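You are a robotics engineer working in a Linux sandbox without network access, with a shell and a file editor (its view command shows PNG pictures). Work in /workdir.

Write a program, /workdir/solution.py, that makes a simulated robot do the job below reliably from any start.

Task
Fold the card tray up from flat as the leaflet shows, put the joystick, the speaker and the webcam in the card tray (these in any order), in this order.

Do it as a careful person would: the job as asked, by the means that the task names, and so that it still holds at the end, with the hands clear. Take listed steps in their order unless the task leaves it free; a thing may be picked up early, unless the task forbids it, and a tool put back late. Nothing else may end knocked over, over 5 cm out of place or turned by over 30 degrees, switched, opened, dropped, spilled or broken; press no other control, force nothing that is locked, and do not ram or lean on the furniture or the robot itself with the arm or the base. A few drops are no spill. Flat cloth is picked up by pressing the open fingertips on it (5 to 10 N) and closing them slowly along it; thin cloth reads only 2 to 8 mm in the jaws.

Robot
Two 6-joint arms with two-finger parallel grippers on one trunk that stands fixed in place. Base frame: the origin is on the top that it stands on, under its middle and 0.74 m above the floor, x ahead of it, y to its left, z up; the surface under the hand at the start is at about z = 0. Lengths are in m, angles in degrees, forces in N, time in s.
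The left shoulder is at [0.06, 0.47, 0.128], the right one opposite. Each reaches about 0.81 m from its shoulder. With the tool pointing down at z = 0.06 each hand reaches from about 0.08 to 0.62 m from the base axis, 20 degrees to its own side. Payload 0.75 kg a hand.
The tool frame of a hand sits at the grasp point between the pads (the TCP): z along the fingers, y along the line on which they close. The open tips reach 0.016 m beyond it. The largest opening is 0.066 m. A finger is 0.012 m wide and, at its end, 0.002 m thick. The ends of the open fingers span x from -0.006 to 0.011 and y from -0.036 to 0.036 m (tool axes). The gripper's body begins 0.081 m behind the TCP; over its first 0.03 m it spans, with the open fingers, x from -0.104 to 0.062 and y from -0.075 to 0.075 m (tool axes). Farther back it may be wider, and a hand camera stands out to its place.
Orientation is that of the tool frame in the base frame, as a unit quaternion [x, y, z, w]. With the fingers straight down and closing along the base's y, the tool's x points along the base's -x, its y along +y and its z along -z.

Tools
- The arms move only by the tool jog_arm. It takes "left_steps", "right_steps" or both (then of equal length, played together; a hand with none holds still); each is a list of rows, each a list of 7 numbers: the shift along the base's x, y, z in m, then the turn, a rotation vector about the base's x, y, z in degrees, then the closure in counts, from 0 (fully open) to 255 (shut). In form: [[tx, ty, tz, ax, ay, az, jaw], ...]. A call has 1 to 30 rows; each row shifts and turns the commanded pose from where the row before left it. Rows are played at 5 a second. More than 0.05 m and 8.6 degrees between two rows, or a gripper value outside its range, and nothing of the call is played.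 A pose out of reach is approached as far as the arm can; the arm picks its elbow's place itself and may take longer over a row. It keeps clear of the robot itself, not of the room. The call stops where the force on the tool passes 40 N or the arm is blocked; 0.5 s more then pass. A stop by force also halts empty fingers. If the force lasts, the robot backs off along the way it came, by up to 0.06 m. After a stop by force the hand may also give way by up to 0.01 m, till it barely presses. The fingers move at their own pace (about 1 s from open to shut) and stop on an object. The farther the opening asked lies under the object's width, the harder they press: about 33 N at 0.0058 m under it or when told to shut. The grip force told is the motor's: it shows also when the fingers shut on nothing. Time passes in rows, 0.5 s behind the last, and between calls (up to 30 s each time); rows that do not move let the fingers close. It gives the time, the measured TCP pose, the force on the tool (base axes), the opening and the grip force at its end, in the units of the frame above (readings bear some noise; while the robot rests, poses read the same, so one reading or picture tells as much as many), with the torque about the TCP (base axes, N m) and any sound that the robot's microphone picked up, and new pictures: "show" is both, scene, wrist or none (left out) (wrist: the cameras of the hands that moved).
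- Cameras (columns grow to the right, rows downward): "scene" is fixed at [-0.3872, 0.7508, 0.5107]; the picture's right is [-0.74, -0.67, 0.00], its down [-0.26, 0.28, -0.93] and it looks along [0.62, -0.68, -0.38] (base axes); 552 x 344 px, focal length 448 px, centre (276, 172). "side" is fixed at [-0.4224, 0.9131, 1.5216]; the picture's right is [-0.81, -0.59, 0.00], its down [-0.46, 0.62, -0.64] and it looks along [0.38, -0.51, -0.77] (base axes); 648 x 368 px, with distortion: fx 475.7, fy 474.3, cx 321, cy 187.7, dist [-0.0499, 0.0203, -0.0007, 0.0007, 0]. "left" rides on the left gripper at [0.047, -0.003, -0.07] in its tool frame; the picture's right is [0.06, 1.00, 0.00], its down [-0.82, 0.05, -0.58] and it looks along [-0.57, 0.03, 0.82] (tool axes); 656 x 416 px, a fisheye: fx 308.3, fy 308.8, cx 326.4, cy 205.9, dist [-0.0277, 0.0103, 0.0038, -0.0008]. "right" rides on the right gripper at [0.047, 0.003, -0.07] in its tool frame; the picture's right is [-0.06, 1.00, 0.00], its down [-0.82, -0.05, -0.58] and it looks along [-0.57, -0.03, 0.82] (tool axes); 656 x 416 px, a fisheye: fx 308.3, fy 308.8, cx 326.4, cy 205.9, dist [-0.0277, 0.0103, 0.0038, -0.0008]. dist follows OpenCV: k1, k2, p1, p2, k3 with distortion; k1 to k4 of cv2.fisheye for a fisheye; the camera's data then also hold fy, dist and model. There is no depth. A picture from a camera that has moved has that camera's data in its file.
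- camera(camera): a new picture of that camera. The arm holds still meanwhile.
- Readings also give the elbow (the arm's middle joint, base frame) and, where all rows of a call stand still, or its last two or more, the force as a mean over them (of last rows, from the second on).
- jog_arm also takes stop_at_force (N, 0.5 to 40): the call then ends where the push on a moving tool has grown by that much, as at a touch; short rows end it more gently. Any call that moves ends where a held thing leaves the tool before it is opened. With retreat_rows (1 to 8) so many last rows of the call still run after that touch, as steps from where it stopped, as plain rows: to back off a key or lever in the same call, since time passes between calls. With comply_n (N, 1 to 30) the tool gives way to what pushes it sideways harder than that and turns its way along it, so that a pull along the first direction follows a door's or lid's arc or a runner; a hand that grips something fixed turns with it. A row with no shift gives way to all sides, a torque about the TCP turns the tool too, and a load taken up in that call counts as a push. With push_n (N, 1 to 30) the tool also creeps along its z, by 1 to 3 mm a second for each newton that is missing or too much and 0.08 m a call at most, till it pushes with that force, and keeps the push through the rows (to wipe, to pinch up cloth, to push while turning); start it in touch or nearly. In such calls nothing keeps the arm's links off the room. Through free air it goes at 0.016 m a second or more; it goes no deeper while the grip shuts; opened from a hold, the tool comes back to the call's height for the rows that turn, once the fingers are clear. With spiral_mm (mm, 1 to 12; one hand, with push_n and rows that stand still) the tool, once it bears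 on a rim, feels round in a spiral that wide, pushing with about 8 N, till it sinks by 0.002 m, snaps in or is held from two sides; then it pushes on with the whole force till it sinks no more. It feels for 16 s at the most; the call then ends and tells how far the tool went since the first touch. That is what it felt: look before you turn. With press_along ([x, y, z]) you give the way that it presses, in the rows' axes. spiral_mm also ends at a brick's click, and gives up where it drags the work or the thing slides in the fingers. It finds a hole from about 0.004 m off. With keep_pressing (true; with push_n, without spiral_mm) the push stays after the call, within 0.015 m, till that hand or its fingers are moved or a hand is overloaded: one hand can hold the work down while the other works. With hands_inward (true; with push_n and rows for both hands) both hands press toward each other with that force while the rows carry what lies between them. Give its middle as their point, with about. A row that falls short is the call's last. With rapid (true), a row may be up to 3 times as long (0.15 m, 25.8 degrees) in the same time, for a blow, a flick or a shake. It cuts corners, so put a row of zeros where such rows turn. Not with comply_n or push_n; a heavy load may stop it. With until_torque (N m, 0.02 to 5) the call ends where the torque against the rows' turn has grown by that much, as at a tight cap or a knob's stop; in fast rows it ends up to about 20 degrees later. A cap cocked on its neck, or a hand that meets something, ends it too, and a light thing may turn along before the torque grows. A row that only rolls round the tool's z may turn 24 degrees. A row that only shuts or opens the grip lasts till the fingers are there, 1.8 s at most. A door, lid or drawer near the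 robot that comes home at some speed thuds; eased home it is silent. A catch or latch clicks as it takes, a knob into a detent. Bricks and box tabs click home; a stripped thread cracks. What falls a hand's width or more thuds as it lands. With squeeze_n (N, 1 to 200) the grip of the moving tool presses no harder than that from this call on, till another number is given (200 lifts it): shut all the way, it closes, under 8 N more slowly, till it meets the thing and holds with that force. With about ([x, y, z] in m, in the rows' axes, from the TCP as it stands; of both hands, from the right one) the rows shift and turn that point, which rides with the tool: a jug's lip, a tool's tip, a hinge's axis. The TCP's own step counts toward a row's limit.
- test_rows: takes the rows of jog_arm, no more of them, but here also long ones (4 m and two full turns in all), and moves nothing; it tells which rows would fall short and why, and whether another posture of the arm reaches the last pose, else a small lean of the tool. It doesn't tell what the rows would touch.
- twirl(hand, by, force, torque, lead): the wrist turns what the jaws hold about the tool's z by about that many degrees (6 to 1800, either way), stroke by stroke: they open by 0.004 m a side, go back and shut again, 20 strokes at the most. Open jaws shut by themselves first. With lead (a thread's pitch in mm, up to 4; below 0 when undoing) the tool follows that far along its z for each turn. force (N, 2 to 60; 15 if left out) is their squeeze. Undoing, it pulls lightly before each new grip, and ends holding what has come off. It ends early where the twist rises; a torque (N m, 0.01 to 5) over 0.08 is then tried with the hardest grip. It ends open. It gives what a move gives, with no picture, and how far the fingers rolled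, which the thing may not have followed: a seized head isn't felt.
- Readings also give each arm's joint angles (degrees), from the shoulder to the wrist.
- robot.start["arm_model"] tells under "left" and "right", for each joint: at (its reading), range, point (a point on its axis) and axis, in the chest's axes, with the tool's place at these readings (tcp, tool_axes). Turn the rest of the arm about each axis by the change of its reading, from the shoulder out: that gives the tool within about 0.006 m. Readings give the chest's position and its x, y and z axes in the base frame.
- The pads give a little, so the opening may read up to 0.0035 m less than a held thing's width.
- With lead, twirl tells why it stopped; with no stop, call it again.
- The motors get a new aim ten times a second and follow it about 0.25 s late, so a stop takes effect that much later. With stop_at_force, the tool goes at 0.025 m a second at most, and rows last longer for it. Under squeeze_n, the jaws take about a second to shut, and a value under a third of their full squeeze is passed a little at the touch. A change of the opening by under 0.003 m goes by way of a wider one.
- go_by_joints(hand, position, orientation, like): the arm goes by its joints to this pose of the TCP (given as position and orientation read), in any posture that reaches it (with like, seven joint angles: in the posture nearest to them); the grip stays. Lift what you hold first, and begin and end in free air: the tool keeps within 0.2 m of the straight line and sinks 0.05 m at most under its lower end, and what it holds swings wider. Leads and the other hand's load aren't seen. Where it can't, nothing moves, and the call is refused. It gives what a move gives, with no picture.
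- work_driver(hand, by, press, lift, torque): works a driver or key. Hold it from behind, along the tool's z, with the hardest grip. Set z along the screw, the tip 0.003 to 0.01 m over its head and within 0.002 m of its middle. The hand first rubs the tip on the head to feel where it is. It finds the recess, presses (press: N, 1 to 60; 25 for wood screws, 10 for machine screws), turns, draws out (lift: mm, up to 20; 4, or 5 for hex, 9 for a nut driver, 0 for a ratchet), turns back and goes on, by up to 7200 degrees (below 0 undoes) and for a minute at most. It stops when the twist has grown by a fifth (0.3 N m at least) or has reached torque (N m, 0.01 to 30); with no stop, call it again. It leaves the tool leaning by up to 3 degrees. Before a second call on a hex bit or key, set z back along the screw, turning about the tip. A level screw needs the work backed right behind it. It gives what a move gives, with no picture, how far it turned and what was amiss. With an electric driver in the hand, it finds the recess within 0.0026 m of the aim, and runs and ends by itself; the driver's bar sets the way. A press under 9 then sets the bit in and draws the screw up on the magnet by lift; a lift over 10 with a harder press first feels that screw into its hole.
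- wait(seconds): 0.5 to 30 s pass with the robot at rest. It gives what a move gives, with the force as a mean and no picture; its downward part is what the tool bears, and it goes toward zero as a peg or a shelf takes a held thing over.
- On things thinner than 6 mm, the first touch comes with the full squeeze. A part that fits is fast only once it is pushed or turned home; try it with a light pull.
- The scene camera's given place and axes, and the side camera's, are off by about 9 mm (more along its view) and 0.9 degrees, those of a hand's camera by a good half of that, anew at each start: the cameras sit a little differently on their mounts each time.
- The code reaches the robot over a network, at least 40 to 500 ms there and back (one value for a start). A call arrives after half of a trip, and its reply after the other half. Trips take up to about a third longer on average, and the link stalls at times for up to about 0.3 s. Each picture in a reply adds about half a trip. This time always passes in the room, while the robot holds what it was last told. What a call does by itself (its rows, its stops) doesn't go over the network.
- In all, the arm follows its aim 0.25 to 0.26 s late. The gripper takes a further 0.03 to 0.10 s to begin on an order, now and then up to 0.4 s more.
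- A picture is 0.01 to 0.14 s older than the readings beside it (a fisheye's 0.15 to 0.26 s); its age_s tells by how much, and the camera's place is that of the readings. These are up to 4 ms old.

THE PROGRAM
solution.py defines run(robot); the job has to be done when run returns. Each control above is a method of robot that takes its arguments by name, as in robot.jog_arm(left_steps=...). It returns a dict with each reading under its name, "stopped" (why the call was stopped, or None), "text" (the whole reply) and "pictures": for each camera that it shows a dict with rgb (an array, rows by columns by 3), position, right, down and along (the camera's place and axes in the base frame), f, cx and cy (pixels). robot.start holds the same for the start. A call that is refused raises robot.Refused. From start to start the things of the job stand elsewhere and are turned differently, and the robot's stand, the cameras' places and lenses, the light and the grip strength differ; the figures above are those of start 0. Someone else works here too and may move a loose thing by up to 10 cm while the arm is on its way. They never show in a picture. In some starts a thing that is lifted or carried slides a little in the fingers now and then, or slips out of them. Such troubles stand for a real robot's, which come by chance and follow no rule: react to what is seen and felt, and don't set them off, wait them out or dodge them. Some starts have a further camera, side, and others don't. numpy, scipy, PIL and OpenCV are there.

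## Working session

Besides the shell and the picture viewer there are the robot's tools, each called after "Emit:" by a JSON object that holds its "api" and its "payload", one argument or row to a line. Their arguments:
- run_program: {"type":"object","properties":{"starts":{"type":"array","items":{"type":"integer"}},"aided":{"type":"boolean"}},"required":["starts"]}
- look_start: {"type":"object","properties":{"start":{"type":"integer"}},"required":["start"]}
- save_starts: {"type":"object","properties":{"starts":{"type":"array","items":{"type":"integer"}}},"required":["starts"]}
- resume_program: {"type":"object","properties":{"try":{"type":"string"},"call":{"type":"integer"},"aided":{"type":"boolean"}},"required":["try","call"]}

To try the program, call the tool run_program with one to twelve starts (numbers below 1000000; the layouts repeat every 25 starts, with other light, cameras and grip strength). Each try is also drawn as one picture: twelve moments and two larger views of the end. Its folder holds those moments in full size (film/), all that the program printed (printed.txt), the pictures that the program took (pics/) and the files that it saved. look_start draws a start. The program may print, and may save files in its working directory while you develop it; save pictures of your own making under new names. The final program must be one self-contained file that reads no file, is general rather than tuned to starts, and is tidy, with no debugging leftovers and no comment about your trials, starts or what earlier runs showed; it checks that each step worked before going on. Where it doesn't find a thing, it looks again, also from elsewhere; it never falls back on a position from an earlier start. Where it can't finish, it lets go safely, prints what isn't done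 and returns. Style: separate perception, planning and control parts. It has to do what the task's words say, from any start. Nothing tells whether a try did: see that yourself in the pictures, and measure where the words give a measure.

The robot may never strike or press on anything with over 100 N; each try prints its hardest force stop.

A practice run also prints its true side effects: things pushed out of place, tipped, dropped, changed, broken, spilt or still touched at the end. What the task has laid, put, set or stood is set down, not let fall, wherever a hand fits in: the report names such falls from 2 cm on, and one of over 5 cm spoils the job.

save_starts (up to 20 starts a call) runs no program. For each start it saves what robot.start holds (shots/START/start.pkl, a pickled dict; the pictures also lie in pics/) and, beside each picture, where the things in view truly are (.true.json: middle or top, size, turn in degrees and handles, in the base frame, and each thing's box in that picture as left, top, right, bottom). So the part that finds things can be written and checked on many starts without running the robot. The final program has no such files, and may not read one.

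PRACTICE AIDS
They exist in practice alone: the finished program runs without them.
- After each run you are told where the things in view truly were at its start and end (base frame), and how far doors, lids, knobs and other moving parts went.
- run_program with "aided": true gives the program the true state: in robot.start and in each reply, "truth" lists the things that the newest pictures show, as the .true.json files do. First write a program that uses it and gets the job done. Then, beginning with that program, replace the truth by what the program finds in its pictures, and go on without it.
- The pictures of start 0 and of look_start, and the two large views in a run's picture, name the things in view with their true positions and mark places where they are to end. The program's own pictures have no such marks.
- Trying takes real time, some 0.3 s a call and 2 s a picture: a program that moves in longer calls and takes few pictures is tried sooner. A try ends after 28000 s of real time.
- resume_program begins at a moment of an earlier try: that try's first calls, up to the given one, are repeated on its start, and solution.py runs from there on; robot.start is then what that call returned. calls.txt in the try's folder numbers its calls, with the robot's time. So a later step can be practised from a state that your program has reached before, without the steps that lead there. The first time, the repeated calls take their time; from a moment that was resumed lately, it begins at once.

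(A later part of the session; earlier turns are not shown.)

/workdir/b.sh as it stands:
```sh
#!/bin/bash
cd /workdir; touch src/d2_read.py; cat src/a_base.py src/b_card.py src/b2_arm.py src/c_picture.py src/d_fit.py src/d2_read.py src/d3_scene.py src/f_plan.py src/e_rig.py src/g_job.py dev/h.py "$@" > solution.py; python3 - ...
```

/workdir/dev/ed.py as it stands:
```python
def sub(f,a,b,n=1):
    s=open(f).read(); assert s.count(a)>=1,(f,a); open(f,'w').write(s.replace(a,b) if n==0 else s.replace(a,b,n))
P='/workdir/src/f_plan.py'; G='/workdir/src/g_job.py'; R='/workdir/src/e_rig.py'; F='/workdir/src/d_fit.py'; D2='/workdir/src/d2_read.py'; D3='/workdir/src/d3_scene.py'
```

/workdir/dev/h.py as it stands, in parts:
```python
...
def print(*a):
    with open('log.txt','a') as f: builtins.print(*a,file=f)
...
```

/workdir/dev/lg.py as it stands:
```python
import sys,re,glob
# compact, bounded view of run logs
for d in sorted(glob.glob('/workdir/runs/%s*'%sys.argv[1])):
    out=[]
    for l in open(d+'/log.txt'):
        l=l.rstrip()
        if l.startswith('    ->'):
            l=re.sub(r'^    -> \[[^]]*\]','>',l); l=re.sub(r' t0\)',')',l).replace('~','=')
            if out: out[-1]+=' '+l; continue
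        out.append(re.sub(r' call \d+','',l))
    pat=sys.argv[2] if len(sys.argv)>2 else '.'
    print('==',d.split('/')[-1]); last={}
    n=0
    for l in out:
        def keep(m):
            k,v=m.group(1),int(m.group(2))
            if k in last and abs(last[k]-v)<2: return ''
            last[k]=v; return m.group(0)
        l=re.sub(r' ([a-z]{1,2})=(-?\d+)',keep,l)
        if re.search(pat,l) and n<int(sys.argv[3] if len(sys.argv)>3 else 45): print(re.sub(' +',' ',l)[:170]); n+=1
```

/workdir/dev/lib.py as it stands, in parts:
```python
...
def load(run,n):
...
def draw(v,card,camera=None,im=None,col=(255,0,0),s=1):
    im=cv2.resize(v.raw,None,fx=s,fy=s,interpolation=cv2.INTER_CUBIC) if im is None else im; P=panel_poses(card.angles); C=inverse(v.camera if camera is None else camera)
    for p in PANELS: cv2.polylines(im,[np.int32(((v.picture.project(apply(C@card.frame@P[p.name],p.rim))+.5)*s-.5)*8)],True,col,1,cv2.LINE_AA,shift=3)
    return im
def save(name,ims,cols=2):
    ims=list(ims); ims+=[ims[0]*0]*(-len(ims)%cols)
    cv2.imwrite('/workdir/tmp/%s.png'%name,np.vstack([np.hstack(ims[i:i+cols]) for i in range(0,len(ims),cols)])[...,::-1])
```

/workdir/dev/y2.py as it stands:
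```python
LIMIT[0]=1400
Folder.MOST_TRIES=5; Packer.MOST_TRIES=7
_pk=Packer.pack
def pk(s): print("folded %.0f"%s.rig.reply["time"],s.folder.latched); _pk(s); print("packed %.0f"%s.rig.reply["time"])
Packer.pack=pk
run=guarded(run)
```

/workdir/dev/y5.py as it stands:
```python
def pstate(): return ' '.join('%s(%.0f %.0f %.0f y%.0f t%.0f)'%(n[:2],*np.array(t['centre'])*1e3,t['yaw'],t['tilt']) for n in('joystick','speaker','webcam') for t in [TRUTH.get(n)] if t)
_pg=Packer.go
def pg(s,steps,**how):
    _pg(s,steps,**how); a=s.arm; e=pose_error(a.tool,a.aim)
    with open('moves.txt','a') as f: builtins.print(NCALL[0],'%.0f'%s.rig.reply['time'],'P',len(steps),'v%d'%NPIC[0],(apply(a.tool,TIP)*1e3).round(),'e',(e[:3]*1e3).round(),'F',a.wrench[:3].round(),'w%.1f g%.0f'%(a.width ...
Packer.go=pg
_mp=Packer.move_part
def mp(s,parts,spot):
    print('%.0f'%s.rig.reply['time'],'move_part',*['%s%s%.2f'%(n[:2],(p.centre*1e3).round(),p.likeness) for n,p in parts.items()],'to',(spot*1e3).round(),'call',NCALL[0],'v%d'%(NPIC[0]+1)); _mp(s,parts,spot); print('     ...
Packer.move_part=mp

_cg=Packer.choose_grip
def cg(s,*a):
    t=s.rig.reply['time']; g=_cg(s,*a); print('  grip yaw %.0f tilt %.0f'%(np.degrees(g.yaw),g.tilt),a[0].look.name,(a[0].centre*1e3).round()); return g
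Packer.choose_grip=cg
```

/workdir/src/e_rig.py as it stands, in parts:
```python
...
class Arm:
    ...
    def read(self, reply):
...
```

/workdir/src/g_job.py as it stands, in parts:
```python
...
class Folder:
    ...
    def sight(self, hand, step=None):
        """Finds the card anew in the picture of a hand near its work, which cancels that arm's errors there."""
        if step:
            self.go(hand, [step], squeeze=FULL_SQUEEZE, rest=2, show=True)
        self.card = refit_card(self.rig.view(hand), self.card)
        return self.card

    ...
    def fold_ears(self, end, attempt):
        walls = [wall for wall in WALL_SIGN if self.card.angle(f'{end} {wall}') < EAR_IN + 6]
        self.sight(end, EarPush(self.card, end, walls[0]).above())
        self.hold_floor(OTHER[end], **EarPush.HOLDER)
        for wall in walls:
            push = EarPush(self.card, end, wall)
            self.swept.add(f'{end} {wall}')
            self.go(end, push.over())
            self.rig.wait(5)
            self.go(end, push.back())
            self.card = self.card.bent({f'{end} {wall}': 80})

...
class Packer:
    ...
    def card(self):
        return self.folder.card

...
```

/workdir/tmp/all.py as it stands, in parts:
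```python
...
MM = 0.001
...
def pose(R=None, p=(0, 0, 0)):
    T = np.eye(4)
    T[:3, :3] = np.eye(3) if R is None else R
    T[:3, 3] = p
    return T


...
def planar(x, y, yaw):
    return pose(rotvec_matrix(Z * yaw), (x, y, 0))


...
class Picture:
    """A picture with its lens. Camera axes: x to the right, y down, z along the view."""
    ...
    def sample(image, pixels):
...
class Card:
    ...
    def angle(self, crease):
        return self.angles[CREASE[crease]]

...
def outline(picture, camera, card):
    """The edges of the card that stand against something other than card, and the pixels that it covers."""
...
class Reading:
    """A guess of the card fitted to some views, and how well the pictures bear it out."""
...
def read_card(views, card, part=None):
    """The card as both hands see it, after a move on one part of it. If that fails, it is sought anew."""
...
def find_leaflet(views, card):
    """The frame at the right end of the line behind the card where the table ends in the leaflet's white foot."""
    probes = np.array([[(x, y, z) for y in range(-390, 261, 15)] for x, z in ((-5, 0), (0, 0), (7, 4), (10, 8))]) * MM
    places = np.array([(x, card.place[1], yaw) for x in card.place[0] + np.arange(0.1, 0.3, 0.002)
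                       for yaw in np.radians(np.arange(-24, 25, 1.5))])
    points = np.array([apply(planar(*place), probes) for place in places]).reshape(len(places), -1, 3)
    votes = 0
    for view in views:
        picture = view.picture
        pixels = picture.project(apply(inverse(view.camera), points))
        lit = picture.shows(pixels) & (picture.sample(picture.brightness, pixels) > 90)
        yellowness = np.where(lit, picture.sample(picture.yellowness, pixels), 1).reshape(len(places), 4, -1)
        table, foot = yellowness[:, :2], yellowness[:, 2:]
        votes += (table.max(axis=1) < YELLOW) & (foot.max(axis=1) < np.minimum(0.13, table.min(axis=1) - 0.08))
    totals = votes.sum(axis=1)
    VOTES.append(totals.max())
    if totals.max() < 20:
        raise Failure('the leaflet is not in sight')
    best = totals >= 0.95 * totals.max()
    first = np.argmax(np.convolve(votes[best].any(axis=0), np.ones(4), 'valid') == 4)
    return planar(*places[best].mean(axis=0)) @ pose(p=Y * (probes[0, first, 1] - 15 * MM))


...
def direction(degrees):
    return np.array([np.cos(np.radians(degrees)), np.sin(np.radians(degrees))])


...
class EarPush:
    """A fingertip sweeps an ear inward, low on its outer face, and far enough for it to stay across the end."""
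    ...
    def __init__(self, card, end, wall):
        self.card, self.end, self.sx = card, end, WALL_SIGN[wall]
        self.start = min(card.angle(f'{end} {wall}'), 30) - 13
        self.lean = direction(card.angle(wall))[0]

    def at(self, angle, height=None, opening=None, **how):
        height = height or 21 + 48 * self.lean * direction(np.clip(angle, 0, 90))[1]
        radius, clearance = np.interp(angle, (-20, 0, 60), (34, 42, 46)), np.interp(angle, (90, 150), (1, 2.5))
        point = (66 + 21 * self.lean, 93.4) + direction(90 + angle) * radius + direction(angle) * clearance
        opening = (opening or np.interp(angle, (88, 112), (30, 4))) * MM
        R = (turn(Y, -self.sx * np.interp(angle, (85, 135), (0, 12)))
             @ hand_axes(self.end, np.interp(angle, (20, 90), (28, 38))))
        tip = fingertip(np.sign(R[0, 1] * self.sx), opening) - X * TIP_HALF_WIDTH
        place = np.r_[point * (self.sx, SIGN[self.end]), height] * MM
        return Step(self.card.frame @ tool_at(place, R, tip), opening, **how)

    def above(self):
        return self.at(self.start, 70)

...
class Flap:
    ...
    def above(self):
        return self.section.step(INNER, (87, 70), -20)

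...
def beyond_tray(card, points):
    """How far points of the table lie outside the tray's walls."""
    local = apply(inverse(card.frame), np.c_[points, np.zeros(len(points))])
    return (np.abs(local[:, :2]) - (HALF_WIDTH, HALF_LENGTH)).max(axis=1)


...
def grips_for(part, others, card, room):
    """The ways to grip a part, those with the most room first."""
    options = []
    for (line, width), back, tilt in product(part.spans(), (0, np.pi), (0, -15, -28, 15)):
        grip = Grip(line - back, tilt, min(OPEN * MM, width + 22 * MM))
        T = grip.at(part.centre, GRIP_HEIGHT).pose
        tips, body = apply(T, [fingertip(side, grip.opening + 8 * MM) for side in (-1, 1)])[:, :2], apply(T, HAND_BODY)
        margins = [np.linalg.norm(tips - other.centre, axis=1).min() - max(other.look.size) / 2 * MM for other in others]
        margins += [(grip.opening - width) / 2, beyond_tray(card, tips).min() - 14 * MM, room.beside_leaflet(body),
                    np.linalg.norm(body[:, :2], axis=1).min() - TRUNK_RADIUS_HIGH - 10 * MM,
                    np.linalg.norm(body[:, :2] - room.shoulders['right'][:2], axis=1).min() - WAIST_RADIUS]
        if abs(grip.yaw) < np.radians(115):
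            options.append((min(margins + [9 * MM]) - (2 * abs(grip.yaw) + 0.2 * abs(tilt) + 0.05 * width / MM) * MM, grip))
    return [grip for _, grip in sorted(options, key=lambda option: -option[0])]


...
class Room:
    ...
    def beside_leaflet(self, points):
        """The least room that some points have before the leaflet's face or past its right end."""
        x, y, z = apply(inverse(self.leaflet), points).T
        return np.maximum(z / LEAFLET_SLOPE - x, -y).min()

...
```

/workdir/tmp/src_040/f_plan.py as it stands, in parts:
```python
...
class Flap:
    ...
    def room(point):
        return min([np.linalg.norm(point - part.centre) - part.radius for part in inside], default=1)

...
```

```bash
cd /workdir && cut -c1-230 runs/042_start1/log.txt; cat > tmp/p1.py <<'E'
import pickle,glob,cv2,numpy as np
L=lambda n:np.array(pickle.load(open('/workdir/runs/042_start1/v%03d.pkl'%n,'rb'))['pic']['rgb'])
ims=[L(n) for n in(4,9,13,17)]+[cv2.resize(L(n)[100:308,164:492],None,fx=2,fy=2,interpolation=cv2.INTER_CUBIC) for n in (10,18)]
cv2.imwrite('/workdir/tmp/p1.png',np.vstack([np.hstack(ims[i:i+2]) for i in(0,2,4)])[...,::-1])
E
python3 tmp/p1.py
```

```text
    -> [219.4  67.6   0.8] (216 67 1 y1 t0) f=88 lf=-13 rf=-13 li=19 ri=19 
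(224 72 y2) f=89 b=88 lf=-12 rf=-18 li=17 ri=18
305 start l e[1 0 0] F[0 -1 4] w30 g0 r e[0 -1 1] F[2 5 22] w50 g0 (216 67 1 y1 t0) f=88 b=85 lf=-12 rf=-13 li=19 ri~19
306 at -15 l e[0 0 -1] F[2 -6 -1] w30 g0 r e[0 -1 1] F[1 4 22] w50 g0 (216 67 1 y1 t0) f=88 b=85 lf=-6 rf=-13 li=19 ri~19
309 at -8 l e[-1 0 -1] F[1 -7 -2] w30 g0 r e[0 -1 1] F[3 4 21] w50 g0 (216 67 1 y1 t0) f=88 b=85 lf=-2 rf=-13 li=19 ri~19
311 at 0 l e[-1 0 0] F[1 -5 0] w30 g0 r e[0 -1 1] F[2 4 22] w50 g0 (216 67 1 y1 t0) f=88 b=85 lf=6 rf=-13 li=19 ri~19
314 at 8 l e[-1 1 -2] F[-5 4 1] w30 g0 r e[0 -1 1] F[2 4 21] w50 g0 (216 67 1 y1 t0) f=88 b=85 lf=13 rf=-13 li=19 ri~19
316 at 16 l e[-1 1 -1] F[-6 4 1] w30 g0 r e[0 -1 1] F[1 4 21] w50 g0 (216 67 1 y1 t0) f=88 b=85 lf=21 rf=-13 li=19 ri~19
318 at 25 l e[-2 1 -2] F[-6 5 1] w30 g0 r e[0 -1 1] F[1 4 21] w50 g0 (216 67 1 y1 t0) f=89 b=85 lf=29 rf=-13 li=19 ri~19
321 at 40 l e[-1 1 -2] F[-6 3 1] w30 g0 r e[0 -1 1] F[2 4 21] w50 g0 (216 67 1 y1 t0) f=89 b=85 lf=42 rf=-13 li=19 ri~19
323 at 60 l e[0 1 -1] F[-5 3 2] w30 g0 r e[0 -1 1] F[0 4 21] w50 g0 (216 67 1 y1 t0) f=88 b=85 lf=60 rf=-13 li=19 ri~19
```

View /workdir/tmp/p1.png

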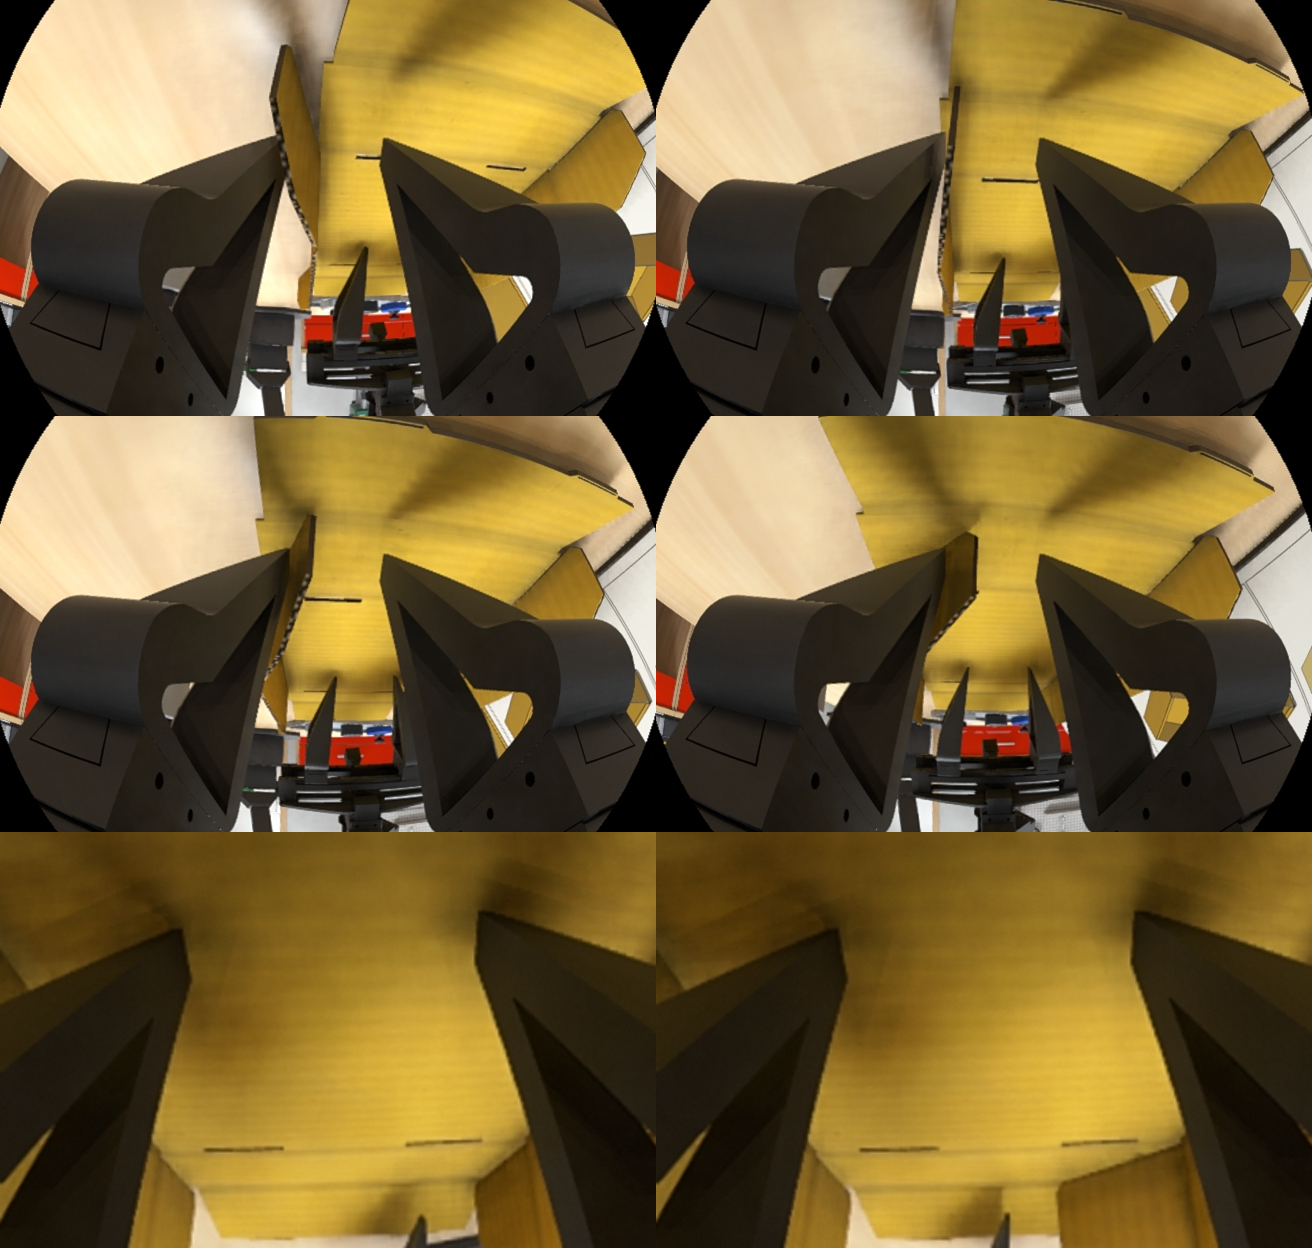

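```bash
cd /workdir && python3 - <<'E'
exec(open('dev/ed.py').read())
sub(P,"min(card.angle(f'{end} {wall}'), 30) - 13","min(card.angle(f'{end} {wall}'), 30) - 15")
sub(P,"""        radius, clearance = np.interp(angle, (-20, 0, 60), (34, 42, 46)), np.interp(angle, (90, 150), (1, 2.5))
        point = (66 + 21 * self.lean, 93.4) + direction(90 + angle) * radius + direction(angle) * clearance
""","""        radius, clearance = np.interp(angle, (0, 60), (42, 46)), np.interp(angle, (90, 150), (1, 2.5))
        point = (66 + 21 * self.lean, 93.4) + direction(90 + angle) * radius + direction(angle) * clearance
        point[1] = point[1] if angle > 0 else 93.4 + np.interp(angle, (-20, 0), (25, 42))
""")
sub(G,"""        for wall in walls:
            push = EarPush(self.card, end, wall)
""","""        for wall in walls:
            if wall != walls[0]:
                self.sight(end, EarPush(self.card, end, wall).above())
            push = EarPush(self.card, end, wall)
""")
sub(D3,"""    first = np.argmax(np.convolve(votes[best].any(axis=0), np.ones(4), 'valid') == 4)
    return planar(*places[best].mean(axis=0)) @ pose(p=Y * (probes[0, first, 1] - 15 * MM))
""","""    along = np.convolve(votes[best].sum(axis=0), np.ones(3), 'same')
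    end = np.flatnonzero(np.r_[True, along[1:along.argmax()] == 0])[-1]
    return planar(*places[best].mean(axis=0)) @ pose(p=Y * probes[0, end, 1])
""")
sub(P,"""        margins += [(grip.opening - width) / 2, beyond_tray(card, tips).min() - 14 * MM, room.beside_leaflet(body),
""","""        margins += [(grip.opening - width) / 2, beyond_tray(card, tips).min() - 14 * MM, room.beside_leaflet(body) / 2,
""")
sub(P,"""            options.append((min(margins + [9 * MM]) - (2 * abs(grip.yaw) + 0.2 * abs(tilt) + 0.05 * width / MM) * MM, grip))
    return [grip for _, grip in sorted(options, key=lambda option: -option[0])]""","""            lack = np.maximum(9 - np.array(margins) / MM, 0).sum()
            options.append((lack + 2 * abs(grip.yaw) + 0.2 * abs(tilt) + 0.1 * width / MM, grip))
    return [grip for _, grip in sorted(options, key=lambda option: option[0])]""")
E
python3 tmp/l1.py; ./b.sh dev/y1.py dev/y5.py dev/y2.py
```

```text
039_start17 votes 185 dx -3.6 dyaw 0.1 card dx -6.1 end -29 gap 198 1.3s
039_start15 votes 176 dx 4.1 dyaw 1.5 card dx -5.1 end -62 gap 190 1.1s
039_start12 votes 174 dx 0.6 dyaw -0.3 card dx 0.7 end -51 gap 130 1.2s
039_start1 votes 184 dx 6.9 dyaw -0.0 card dx 0.7 end -45 gap 148 1.1s
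038_start7 votes 156 dx -2.8 dyaw -1.0 card dx -1.4 end -25 gap 191 1.1s
038_start11 votes 190 dx 7.8 dyaw 1.0 card dx 0.7 end -40 gap 90 1.0s
038_start0 votes 188 dx -16.5 dyaw -1.5 card dx -14.9 end -47 gap 155 1.5s
037_start22 votes 194 dx -2.4 dyaw -0.5 card dx -3.3 end -25 gap 127 1.2s
022_start5 votes 168 dx 0.3 dyaw -0.5 card dx 0.0 end -35 gap 131 1.1s
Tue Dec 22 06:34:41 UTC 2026
```

Emit:
{"api": "run_program", "payload": {
  "starts": [1,23],
  "aided": true
}}

```text
start 1: the program ran to its end; ended at 747 s after 242 calls; force stops 0; side effects: none; picture: runs/043_start1/film.png
truly, at the start (base frame, m): card tray middle [0.155, 0.028, 0.001], turned -76.0 degrees; joystick middle [0.313, -0.294, 0.02], turned 64.0 degrees; card tray inside top [0.159, 0.029, 0.002], turned -76.0 degrees; speaker middle [0.255, -0.266, 0.014], turned 64.0 degrees; webcam middle [0.194, -0.236, 0.018], turned 64.0 degrees; purple plug middle [0.536, 0.501, 0.007], turned 90.0 degrees; purple plug middle [0.536, 0.559, 0.007], turned 90.0 degrees; yellow plug middle [0.538, 0.617, 0.007], turned 90.0 degrees; kit parts tray middle [0.259, -0.268, 0.006], turned 64.0 degrees; yellow plug middle [0.538, 0.675, 0.007], turned 90.0 degrees; purple lead middle [0.648, 0.53, 0.003]; white plug middle [0.536, 0.733, 0.007], turned 90.0 degrees; yellow lead middle [0.648, 0.646, 0.003]; wiring chart middle [0.286, 0.82, 0.133], turned 90.0 degrees; folding leaflet middle [0.41, 0.097, 0.133], turned -93.0 degrees; card tray left back ear middle [0.211, 0.168, 0.001], turned to 0.0 degrees (shut 90.0, open 0.0)
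truly, at the end (base frame, m): card tray middle [0.204, 0.073, 0.001], turned -86.0 degrees; joystick middle [0.313, -0.295, 0.02], turned 64.0 degrees; card tray inside top [0.208, 0.073, 0.002], turned -86.0 degrees; speaker middle [0.255, -0.267, 0.014], turned 64.0 degrees; webcam middle [0.194, -0.238, 0.018], turned 64.0 degrees; card tray left front ear middle [0.16, 0.166, 0.024], turned to 84.9 degrees (shut 90.0, open 0.0); card tray left inner wall middle [0.193, 0.242, 0.009], turned to 17.9 degrees (shut 90.0, open 0.0); card tray left wall top middle [0.194, 0.218, 0.001], turned to 0.8 degrees (shut 90.0, open 0.0); card tray left back ear middle [0.236, 0.171, 0.025], turned to 85.6 degrees (shut 90.0, open 0.0); card tray left outer wall middle [0.196, 0.192, 0.001], turned to 0.1 degrees (shut 90.0, open 0.0); kit parts tray middle [0.259, -0.269, 0.006], turned 64.0 degrees; card tray right inner wall middle [0.213, -0.06, 0.057], turned to 14.4 degrees (shut 90.0, open 0.0); card tray front wall middle [0.138, 0.069, 0.025], turned to 88.8 degrees (shut 90.0, open 0.0); card tray right wall top middle [0.213, -0.061, 0.031], turned to 41.9 degrees (shut 90.0, open 0.0); card tray back wall middle [0.271, 0.077, 0.025], turned to 86.1 degrees (shut 90.0, open 0.0); card tray right outer wall middle [0.211, -0.042, 0.015], turned to 36.6 degrees (shut 90.0, open 0.0)
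truly, parts that move: card tray left back ear turns from 90 (shut) to 0 (open) degrees: 0 at the start, -15 to 147 on the way, 85.6 at the end; card tray left inner wall turns from 90 (shut) to 0 (open) degrees: 0 at the start, -0.1 to 42.4 on the way, 17.9 at the end; card tray left wall top turns from 90 (shut) to 0 (open) degrees: 0 at the start, 0 to 6.3 on the way, 0.8 at the end; card tray left outer wall turns from 90 (shut) to 0 (open) degrees: 0 at the start, -0.2 to 0.3 on the way, 0.1 at the end; card tray right inner wall turns from 90 (shut) to 0 (open) degrees: 0 at the start, -0.1 to 44.7 on the way, 14.4 at the end; card tray right wall top turns from 90 (shut) to 0 (open) degrees: 0 at the start, -0.1 to 74.7 on the way, 41.9 at the end; card tray right front ear turns from 90 (shut) to 0 (open) degrees: 0 at the start, -27.7 to 144.6 on the way, 85.2 at the end; card tray right outer wall turns from 90 (shut) to 0 (open) degrees: 0 at the start, -0.2 to 82.9 on the way, 36.6 at the end

start 23: the program ran to its end; ended at 205 s after 103 calls; force stops 0; side effects: none; picture: runs/043_start23/film.png
truly, at the start (base frame, m): card tray middle [0.138, 0.02, 0.001], turned -93.0 degrees; joystick middle [0.285, -0.293, 0.02], turned 121.0 degrees; card tray inside top [0.142, 0.019, 0.002], turned -93.0 degrees; speaker middle [0.23, -0.326, 0.014], turned 121.0 degrees; webcam middle [0.172, -0.361, 0.018], turned 121.0 degrees; kit parts tray middle [0.234, -0.324, 0.006], turned 121.0 degrees; purple plug middle [0.536, 0.451, 0.007], turned 90.0 degrees; purple plug middle [0.536, 0.509, 0.007], turned 90.0 degrees; yellow plug middle [0.538, 0.567, 0.007], turned 90.0 degrees; wiring chart middle [0.286, 0.77, 0.133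], turned 90.0 degrees; white plug middle [0.536, 0.683, 0.007], turned 90.0 degrees; purple lead middle [0.648, 0.48, 0.003]; yellow lead middle [0.648, 0.596, 0.003]; card tray right back ear middle [0.219, -0.107, 0.001], turned to 0.0 degrees (shut 90.0, open 0.0); white plug middle [0.536, 0.741, 0.007], turned 90.0 degrees; card tray right inner wall middle [0.129, -0.151, 0.001], turned to 0.0 degrees (shut 90.0, open 0.0)
truly, at the end (base frame, m): card tray middle [0.195, 0.173, 0.001], turned -95.0 degrees; joystick middle [0.285, -0.293, 0.02], turned 121.0 degrees; card tray inside top [0.199, 0.173, 0.002], turned -95.0 degrees; speaker middle [0.23, -0.326, 0.014], turned 121.0 degrees; webcam middle [0.172, -0.361, 0.018], turned 121.0 degrees; card tray left front ear middle [0.119, 0.303, 0.008], turned to 0.3 degrees (shut 90.0, open 0.0); card tray front wall middle [0.107, 0.181, 0.009], turned to 19.1 degrees (shut 90.0, open 0.0); card tray left outer wall middle [0.205, 0.292, 0.001], turned to 0.2 degrees (shut 90.0, open 0.0); card tray left wall top middle [0.208, 0.318, 0.001], turned to -0.0 degrees (shut 90.0, open 0.0); card tray back wall middle [0.262, 0.167, 0.025], turned to 86.6 degrees (shut 90.0, open 0.0); card tray left back ear middle [0.277, 0.288, 0.023], turned to -9.0 degrees (shut 90.0, open 0.0); kit parts tray middle [0.234, -0.324, 0.006], turned 121.0 degrees; card tray left inner wall middle [0.21, 0.343, 0.001], turned to -0.0 degrees (shut 90.0, open 0.0); card tray right front ear middle [0.097, 0.059, 0.008], turned to 0.3 degrees (shut 90.0, open 0.0); card tray right outer wall middle [0.184, 0.054, 0.001], turned to 0.1 degrees (shut 90.0, open 0.0); card tray right back ear middle [0.255, 0.045, 0.023], turned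 to -9.0 degrees (shut 90.0, open 0.0)
truly, parts that move: card tray right back ear turns from 90 (shut) to 0 (open) degrees: 0 at the start, -23.1 to 0.2 on the way, -9 at the end; card tray right inner wall turns from 90 (shut) to 0 (open) degrees: 0 at the start, 0 to 0 on the way, -0 at the end; card tray left inner wall turns from 90 (shut) to 0 (open) degrees: 0 at the start, 0 to 0 on the way, -0 at the end; card tray left wall top turns from 90 (shut) to 0 (open) degrees: 0 at the start, 0 to 0 on the way, -0 at the end; card tray left outer wall turns from 90 (shut) to 0 (open) degrees: 0 at the start, 0 to 0.4 on the way, 0.2 at the end; card tray right wall top turns from 90 (shut) to 0 (open) degrees: 0 at the start, -0.1 to 0 on the way, -0.1 at the end; card tray left back ear turns from 90 (shut) to 0 (open) degrees: 0 at the start, -23.1 to 0.2 on the way, -9 at the end; card tray left front ear turns from 90 (shut) to 0 (open) degrees: 0 at the start, 0 to 0.3 on the way, 0.3 at the end
```

```bash
cd /workdir; python3 dev/lg.py 043 . 70
```

```text
== 043_start1
misfit 0.23 10 > (155 28 1 y14)
31 slide [160. 70. 0.] v13 > (156 64 1 y9)
42 slide [160. 70. 0.] v15 > (157 70 1 y8)
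53 slide [160. 70. 0.] v17 > (158 70 1 y8)
63 raise_wall back 0 v19 > (158 70 1 y6) b=15
98 fold_wall back 0 v23 > (157 71 1 y6) b=86
129 slide [225. 20. 0.] v26 > (220 23 1 y0)
147 raise_wall front 0 v28 > (220 23 1 y0) f=17
181 fold_wall front 0 v32 > (220 23 1 y0) f=88 lf=-12 rf=-12
212 slide [225. 40. 0.] v35 > (221 42 1 y1)
229 raise_flap right 0 v37 > (222 43 1 y1) ri=19
257 raise_flap left 0 v40 > (223 42 1 y1) li=18
286 fold_ears left 0 v43 > (222 41 1 y1) f=82 b=79 lf=86 lb=86
332 slide [200. 120. 2.] v47 > (195 122 1 y3) b=86
351 fold_ears right 0 v49 > (195 123 1 y3) b=78 rf=85 rb=89
397 stand_flap right 0 v53
stand_flap right: the card is not where it was > (195 123 1 y3)
417 stand_flap right 1 v56
stand_flap right: the card is not where it was > (195 123 1 y3)
438 stand_flap right 2 v59
stand_flap right: the card is not where it was > (195 123 1 y3)
458 stand_flap right 3 v62
stand_flap right: the card is not where it was > (195 123 1 y3)
479 slide [200. 70. 2.] v65 > (195 69 1 y3) b=86
495 stand_flap right 4 v67 > (195 70 1 y3) ro=44
523 crease_flap right 0 v70 > (199 72 1 y2) ro=40 rt=42 ri=15 !rt28 !ri28
553 tuck_flap right 0 v73
tuck_flap right: the card is not where it was > (200 72 1 y3) f=89 !rt32 !ri24
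591 tuck_flap right 1 v76
tuck_flap right: the card is not where it was > (201 72 1 y3)
628 tuck_flap right 2 v79
628 crease_flap right 2 v79 > (202 75 1 y3) ro=37
659 tuck_flap right 3 v82
tuck_flap right: the card is not where it was > (204 73 1 y3) !ri22
697 tuck_flap right 4 v85
tuck_flap right: the card is not where it was > (204 73 1 y4) !rt35 !ri22
Not done (could not tuck the flap (right)); the tray is not folded and packed.
== 043_start23
misfit 0.36 10 > (138 20 1 y-3)
26 slide [135. 70. -2.] v13 > (130 65 1 y-1)
35 raise_wall back 0 v15 > (131 63 1 y-2) b=17
61 fold_wall back 0 v19 > (130 63 1 y-2) b=87 lb=-9 rb=-9
88 slide [200. 150. -4.] v22 > (197 153 1 y-3)
102 raise_wall front 0 v24 > (198 152 1 y-3) f=19
127 fold_wall front 0 v28
fold_wall front: the card is not where it was > (198 152 1 y-3)
139 fold_wall front 1 v31
fold_wall front: the card is not where it was > (198 152 1 y-3)
150 slide [200. 170. -6.] v34 > (195 173 1 y-5)
162 fold_wall front 2 v36
fold_wall front: the card is not where it was > (195 173 1 y-5)
173 fold_wall front 3 v39
fold_wall front: the card is not where it was > (195 173 1 y-5)
184 fold_wall front 4 v42
fold_wall front: the card is not where it was > (195 173 1 y-5)
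Not done (could not fold the wall (front)); the tray is not folded and packed.
```

```bash
cd /workdir && for d in runs/039_* runs/043_*; do echo $d $(stat -c %y $d/v001.pkl | cut -c12-19) $(stat -c %y $(ls $d/v*.pkl | tail -1) | cut -c12-19) $(stat -c %y $d/film.png | cut -c12-19) $(ls $d/v*.pkl | wc -l) $(tail -1 $d/calls.txt | cut -c1-60); done; ls -l --time-style=full-iso runs/043_start1/v0[0-4]*.pkl | awk '{printf "%s ", substr($7,4,5)}'; sed -n '20,40p' runs/043_start1/calls.txt | cut -c1-150
```

```text
runs/039_start1 05:13:12 05:26:13 00:00:00 69 163 579.8 s jog_arm
runs/039_start12 05:13:11 05:29:25 00:00:00 84 222 657.2 s jog_arm
runs/039_start15 05:13:10 05:29:46 00:00:00 102 245 668.6 s jog_arm
runs/039_start17 05:13:10 05:32:10 00:00:00 105 268 765.5 s jog_arm
runs/043_start1 06:35:26 06:53:12 00:00:00 87 242 746.6 s jog_arm
runs/043_start23 06:35:28 06:40:48 00:00:00 44 103 204.7 s jog_arm
35:26 35:26 35:35 35:35 35:42 35:42 35:50 35:51 35:57 35:57 36:09 36:09 36:27 36:27 36:44 36:44 37:00 37:00 37:08 37:08 38:01 38:01 38:07 38:52 38:52 39:19 39:19 39:25 39:25 40:11 40:11 40:17 41:04 41:04 41:31 41:31 41:38 42:12 42:12 42:21 42:55 42:55 43:02 43:39 44:12 44:12 44:42 44:42 44:49 20 69.4 s jog_arm
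21 70.8 s jog_arm
22 72.3 s jog_arm
23 74.1 s jog_arm
24 76.4 s jog_arm
25 78.0 s jog_arm
26 79.8 s jog_arm
27 82.1 s jog_arm
28 83.7 s jog_arm
29 86.4 s jog_arm
30 91.4 s jog_arm
31 94.3 s jog_arm
32 97.5 s jog_arm
33 100.9 s jog_arm
34 105.6 s jog_arm
35 111.2 s jog_arm
36 112.6 s jog_arm
37 114.1 s jog_arm
38 121.1 s wait
39 124.5 s jog_arm
40 128.7 s jog_arm
```

```bash
cd /workdir && cat > tmp/t5.py <<'E'
exec(open('/workdir/dev/lib.py').read())
ims=[]
for run,n in (('043_start1',53),('043_start1',73),('043_start23',28),('043_start23',39)):
    v=load(run,n); prev=[load(run,n-2),load(run,n-1)]
    card=read_card(prev,prev[0].card)
    r=Reading([v],card,(22,12,6,4,3),2)
    print(run,n,r.confirmed,r.refuted,(r.card.place-card.place)*[1e3,1e3,57.3],r.card.angles-v.card.angles)
    im=draw(v,card,col=(0,0,255)); im=draw(v,r.card,r.cameras[0],im)
    edges,covered=outline(v.picture,r.cameras[0],r.card)
    probes=edges.pixels[:,None]+edges.normals[:,None]*np.array([-4.5,-2.2,2.2,4.5])[:,None]
    seen,thick=Picture.sample(v.picture.card_evidence,probes),Picture.sample(covered,probes)[:,0]>0.9
    for p,a,b,c in zip(edges.pixels,(seen[:,1]>0)&(seen[:,2]<0),(seen[:,:2].max(1)<-.7)&thick,seen[:,2:].min(1)>0):
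        cv2.circle(im,tuple(np.int32(p)),3,(255,0,255) if b else (0,255,255) if c else (0,200,0) if a else (128,128,128),-1)
    ims.append(im)
save('p1',ims)
E
python3 tmp/t5.py
```

```text
043_start1 53 70 20 [ 0.2 -1.   0.7] [-0.4 -0.8  1.3  1.5  1.8  0.9  0.3 -0.1 -0.4  0.1 -0.1 -0.9]
043_start1 73 77 37 [ 3.2 -0.9  1. ] [-10.2   0.2   0.6   1.1  -1.5  -4.2   0.5  -0.2  -1.2   1.   -2.    3.6]
043_start23 28 86 25 [ 0.2 -1.2  0. ] [-0.8 -0.8 -0.  -0.5 -0.3 -0.3 -0.2 -0.   0.6 -0.  -0.  -0.1]
043_start23 39 90 29 [-0.7 -0.5 -0.2] [-0.4 -0.7  0.  -0.5 -0.2 -0.3 -0.1 -0.   0.6  0.1 -0.   0. ]
```

View /workdir/tmp/p1.png

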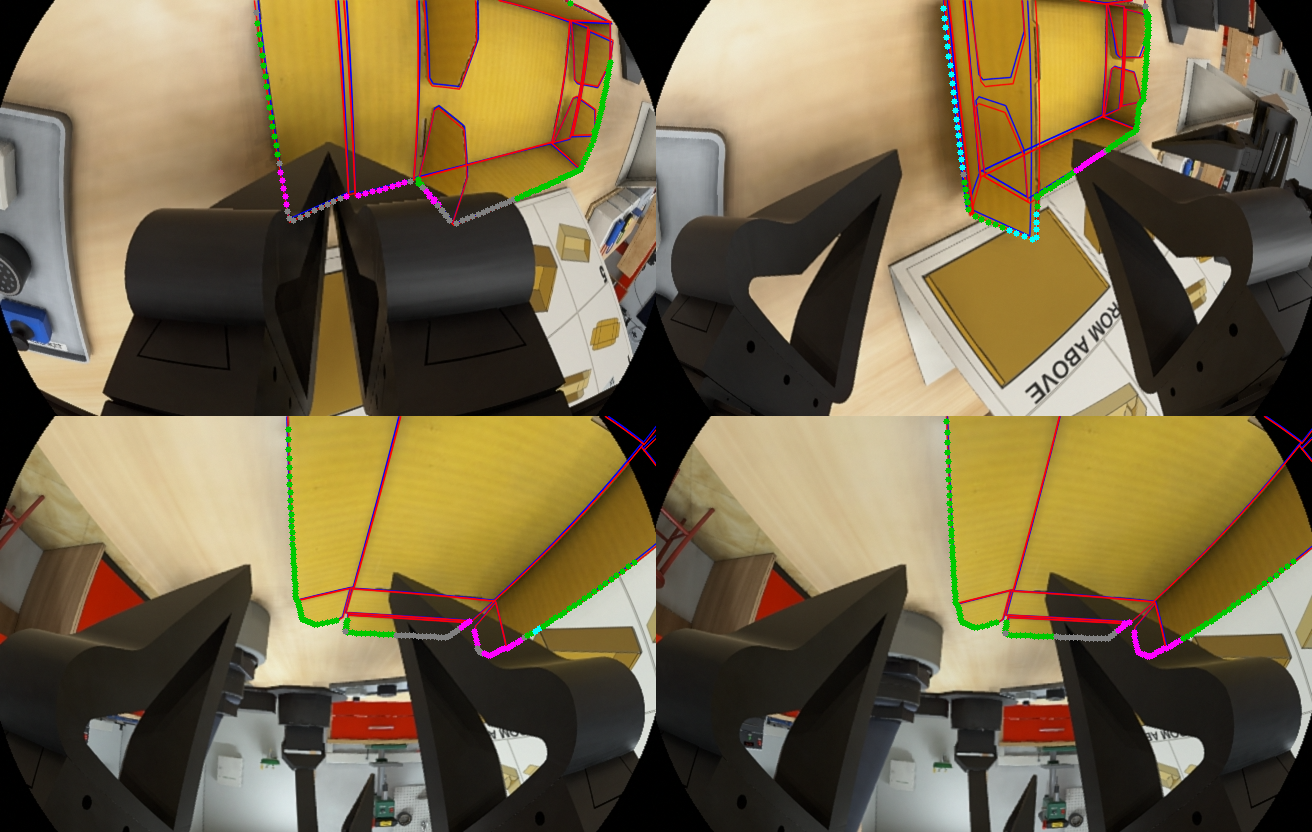

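```bash
cd /workdir && cat > tmp/t6.py <<'E'
exec(open('/workdir/dev/lib.py').read())
np.set_printoptions(precision=2)
v=load('043_start1',73); p=v.picture
for y in (40,120): print(y,*['%d:%s%.2f'%(x,p.rgb[y,x].round().astype(int),p.yellowness[y,x]) for x in range(270,312,3)])
print('finger',p.rgb[165,430],p.yellowness[165,430])
v=load('043_start23',28); p=v.picture; print('finger',p.rgb[225,480],p.yellowness[225,480],p.rgb[200,440],p.yellowness[200,440])
v=load('043_start1',53); p=v.picture; print('finger',p.rgb[190,290],p.yellowness[190,290],p.rgb[180,380],p.yellowness[180,380])
ims=[]
for run,n in (('043_start1',73),('043_start1',71),('043_start1',72)):
    v=load(run,n); ims+=[v.raw,cv2.applyColorMap(np.uint8(np.clip(v.picture.yellowness,0,1)*255),cv2.COLORMAP_JET)[...,::-1]]
save('p1',ims)
E
python3 tmp/t6.py; cat tmp/t2.py
```

```text
40 270:[152 121  80]0.40 273:[138 108  69]0.41 276:[127  97  60]0.42 279:[119  89  51]0.45 282:[111  83  44]0.47 285:[101  74  35]0.51 288:[93 66 26]0.56 291:[109  75  21]0.69 294:[127  86  18]0.78 297:[149 106  25]0.78 300:[170 124  30]0.78 303:[181 133  32]0.78 306:[182 133  29]0.79 309:[181 133  28]0.80
120 270:[154 120  75]0.44 273:[143 110  68]0.44 276:[137 104  64]0.44 279:[128  96  56]0.45 282:[118  87  50]0.46 285:[110  81  44]0.47 288:[104  76  39]0.49 291:[101  73  35]0.51 294:[96 68 30]0.54 297:[91 65 26]0.56 300:[102  70  21]0.66 303:[112  75  14]0.77 306:[126  87  19]0.76 309:[144 102  22]0.79
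finger [48.37 38.53 26.03] 0.27721897
finger [55.25 47.01 28.03] 0.32893506 [43.54 37.12 28.97] 0.16618225
finger [55.79 45.13 30.6 ] 0.27469054 [55.25 45.08 28.21] 0.3153322
exec(open('/workdir/dev/lib.py').read())
P=pickle.load(open('/workdir/tmp/pairs.pkl','rb')); rng=np.random.default_rng(0); half=int(sys.argv[1])
E=[];t=time.time(); NS=[0]; _sc=search_card
def search_card(*a): NS[0]+=1; return _sc(*a)
k=0
for (r0,n0),(run,n) in zip(P,P[1:]):
    if r0!=run: continue
    k+=1
    if k%2!=half: continue
    prev=load(run,n0).card; vs=[load(run,n),load(run,n+1)]; c=vs[0].card
    if vs[0].truth['card tray']['tilt']>2: continue
    d=np.abs(c.angles-prev.angles)*np.r_[1,1,.3,.3,.3,.3,np.ones(6)]; moved_=np.linalg.norm(c.place[:2]-prev.place[:2])
    if d.max()<5 and rng.random()<.75: continue
    part=CREASES[d.argmax()].split()[0]; g=prev
    if d.max()<5 and moved_>.015: g=Card(c.place+rng.normal(size=3)*[.005,.005,.05],prev.angles); part=None
    NS[0]=0; t0=time.time()
    try: e=read_card(vs,g,part)
    except Failure as f: print(run,n,f); continue
    d=e.angles-c.angles; fold=[d[7]+d[8],d[10]+d[11]]
    E.append(np.r_[(e.place-c.place)*[1e3,1e3,57.3],d[:6],d[6],d[9],fold,NS[0]>0,time.time()-t0])
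    if NS[0] or np.abs(E[-1][3:13]).max()>7 or abs(E[-1][1])>6: print(run,n,part,'S'*(NS[0]>0),E[-1][:3].round(),c.angles.round().astype(int),d.round().astype(int))
E=np.array(E); print(len(E),time.time()-t); print(E.mean(0)); print(E.std(0))
```

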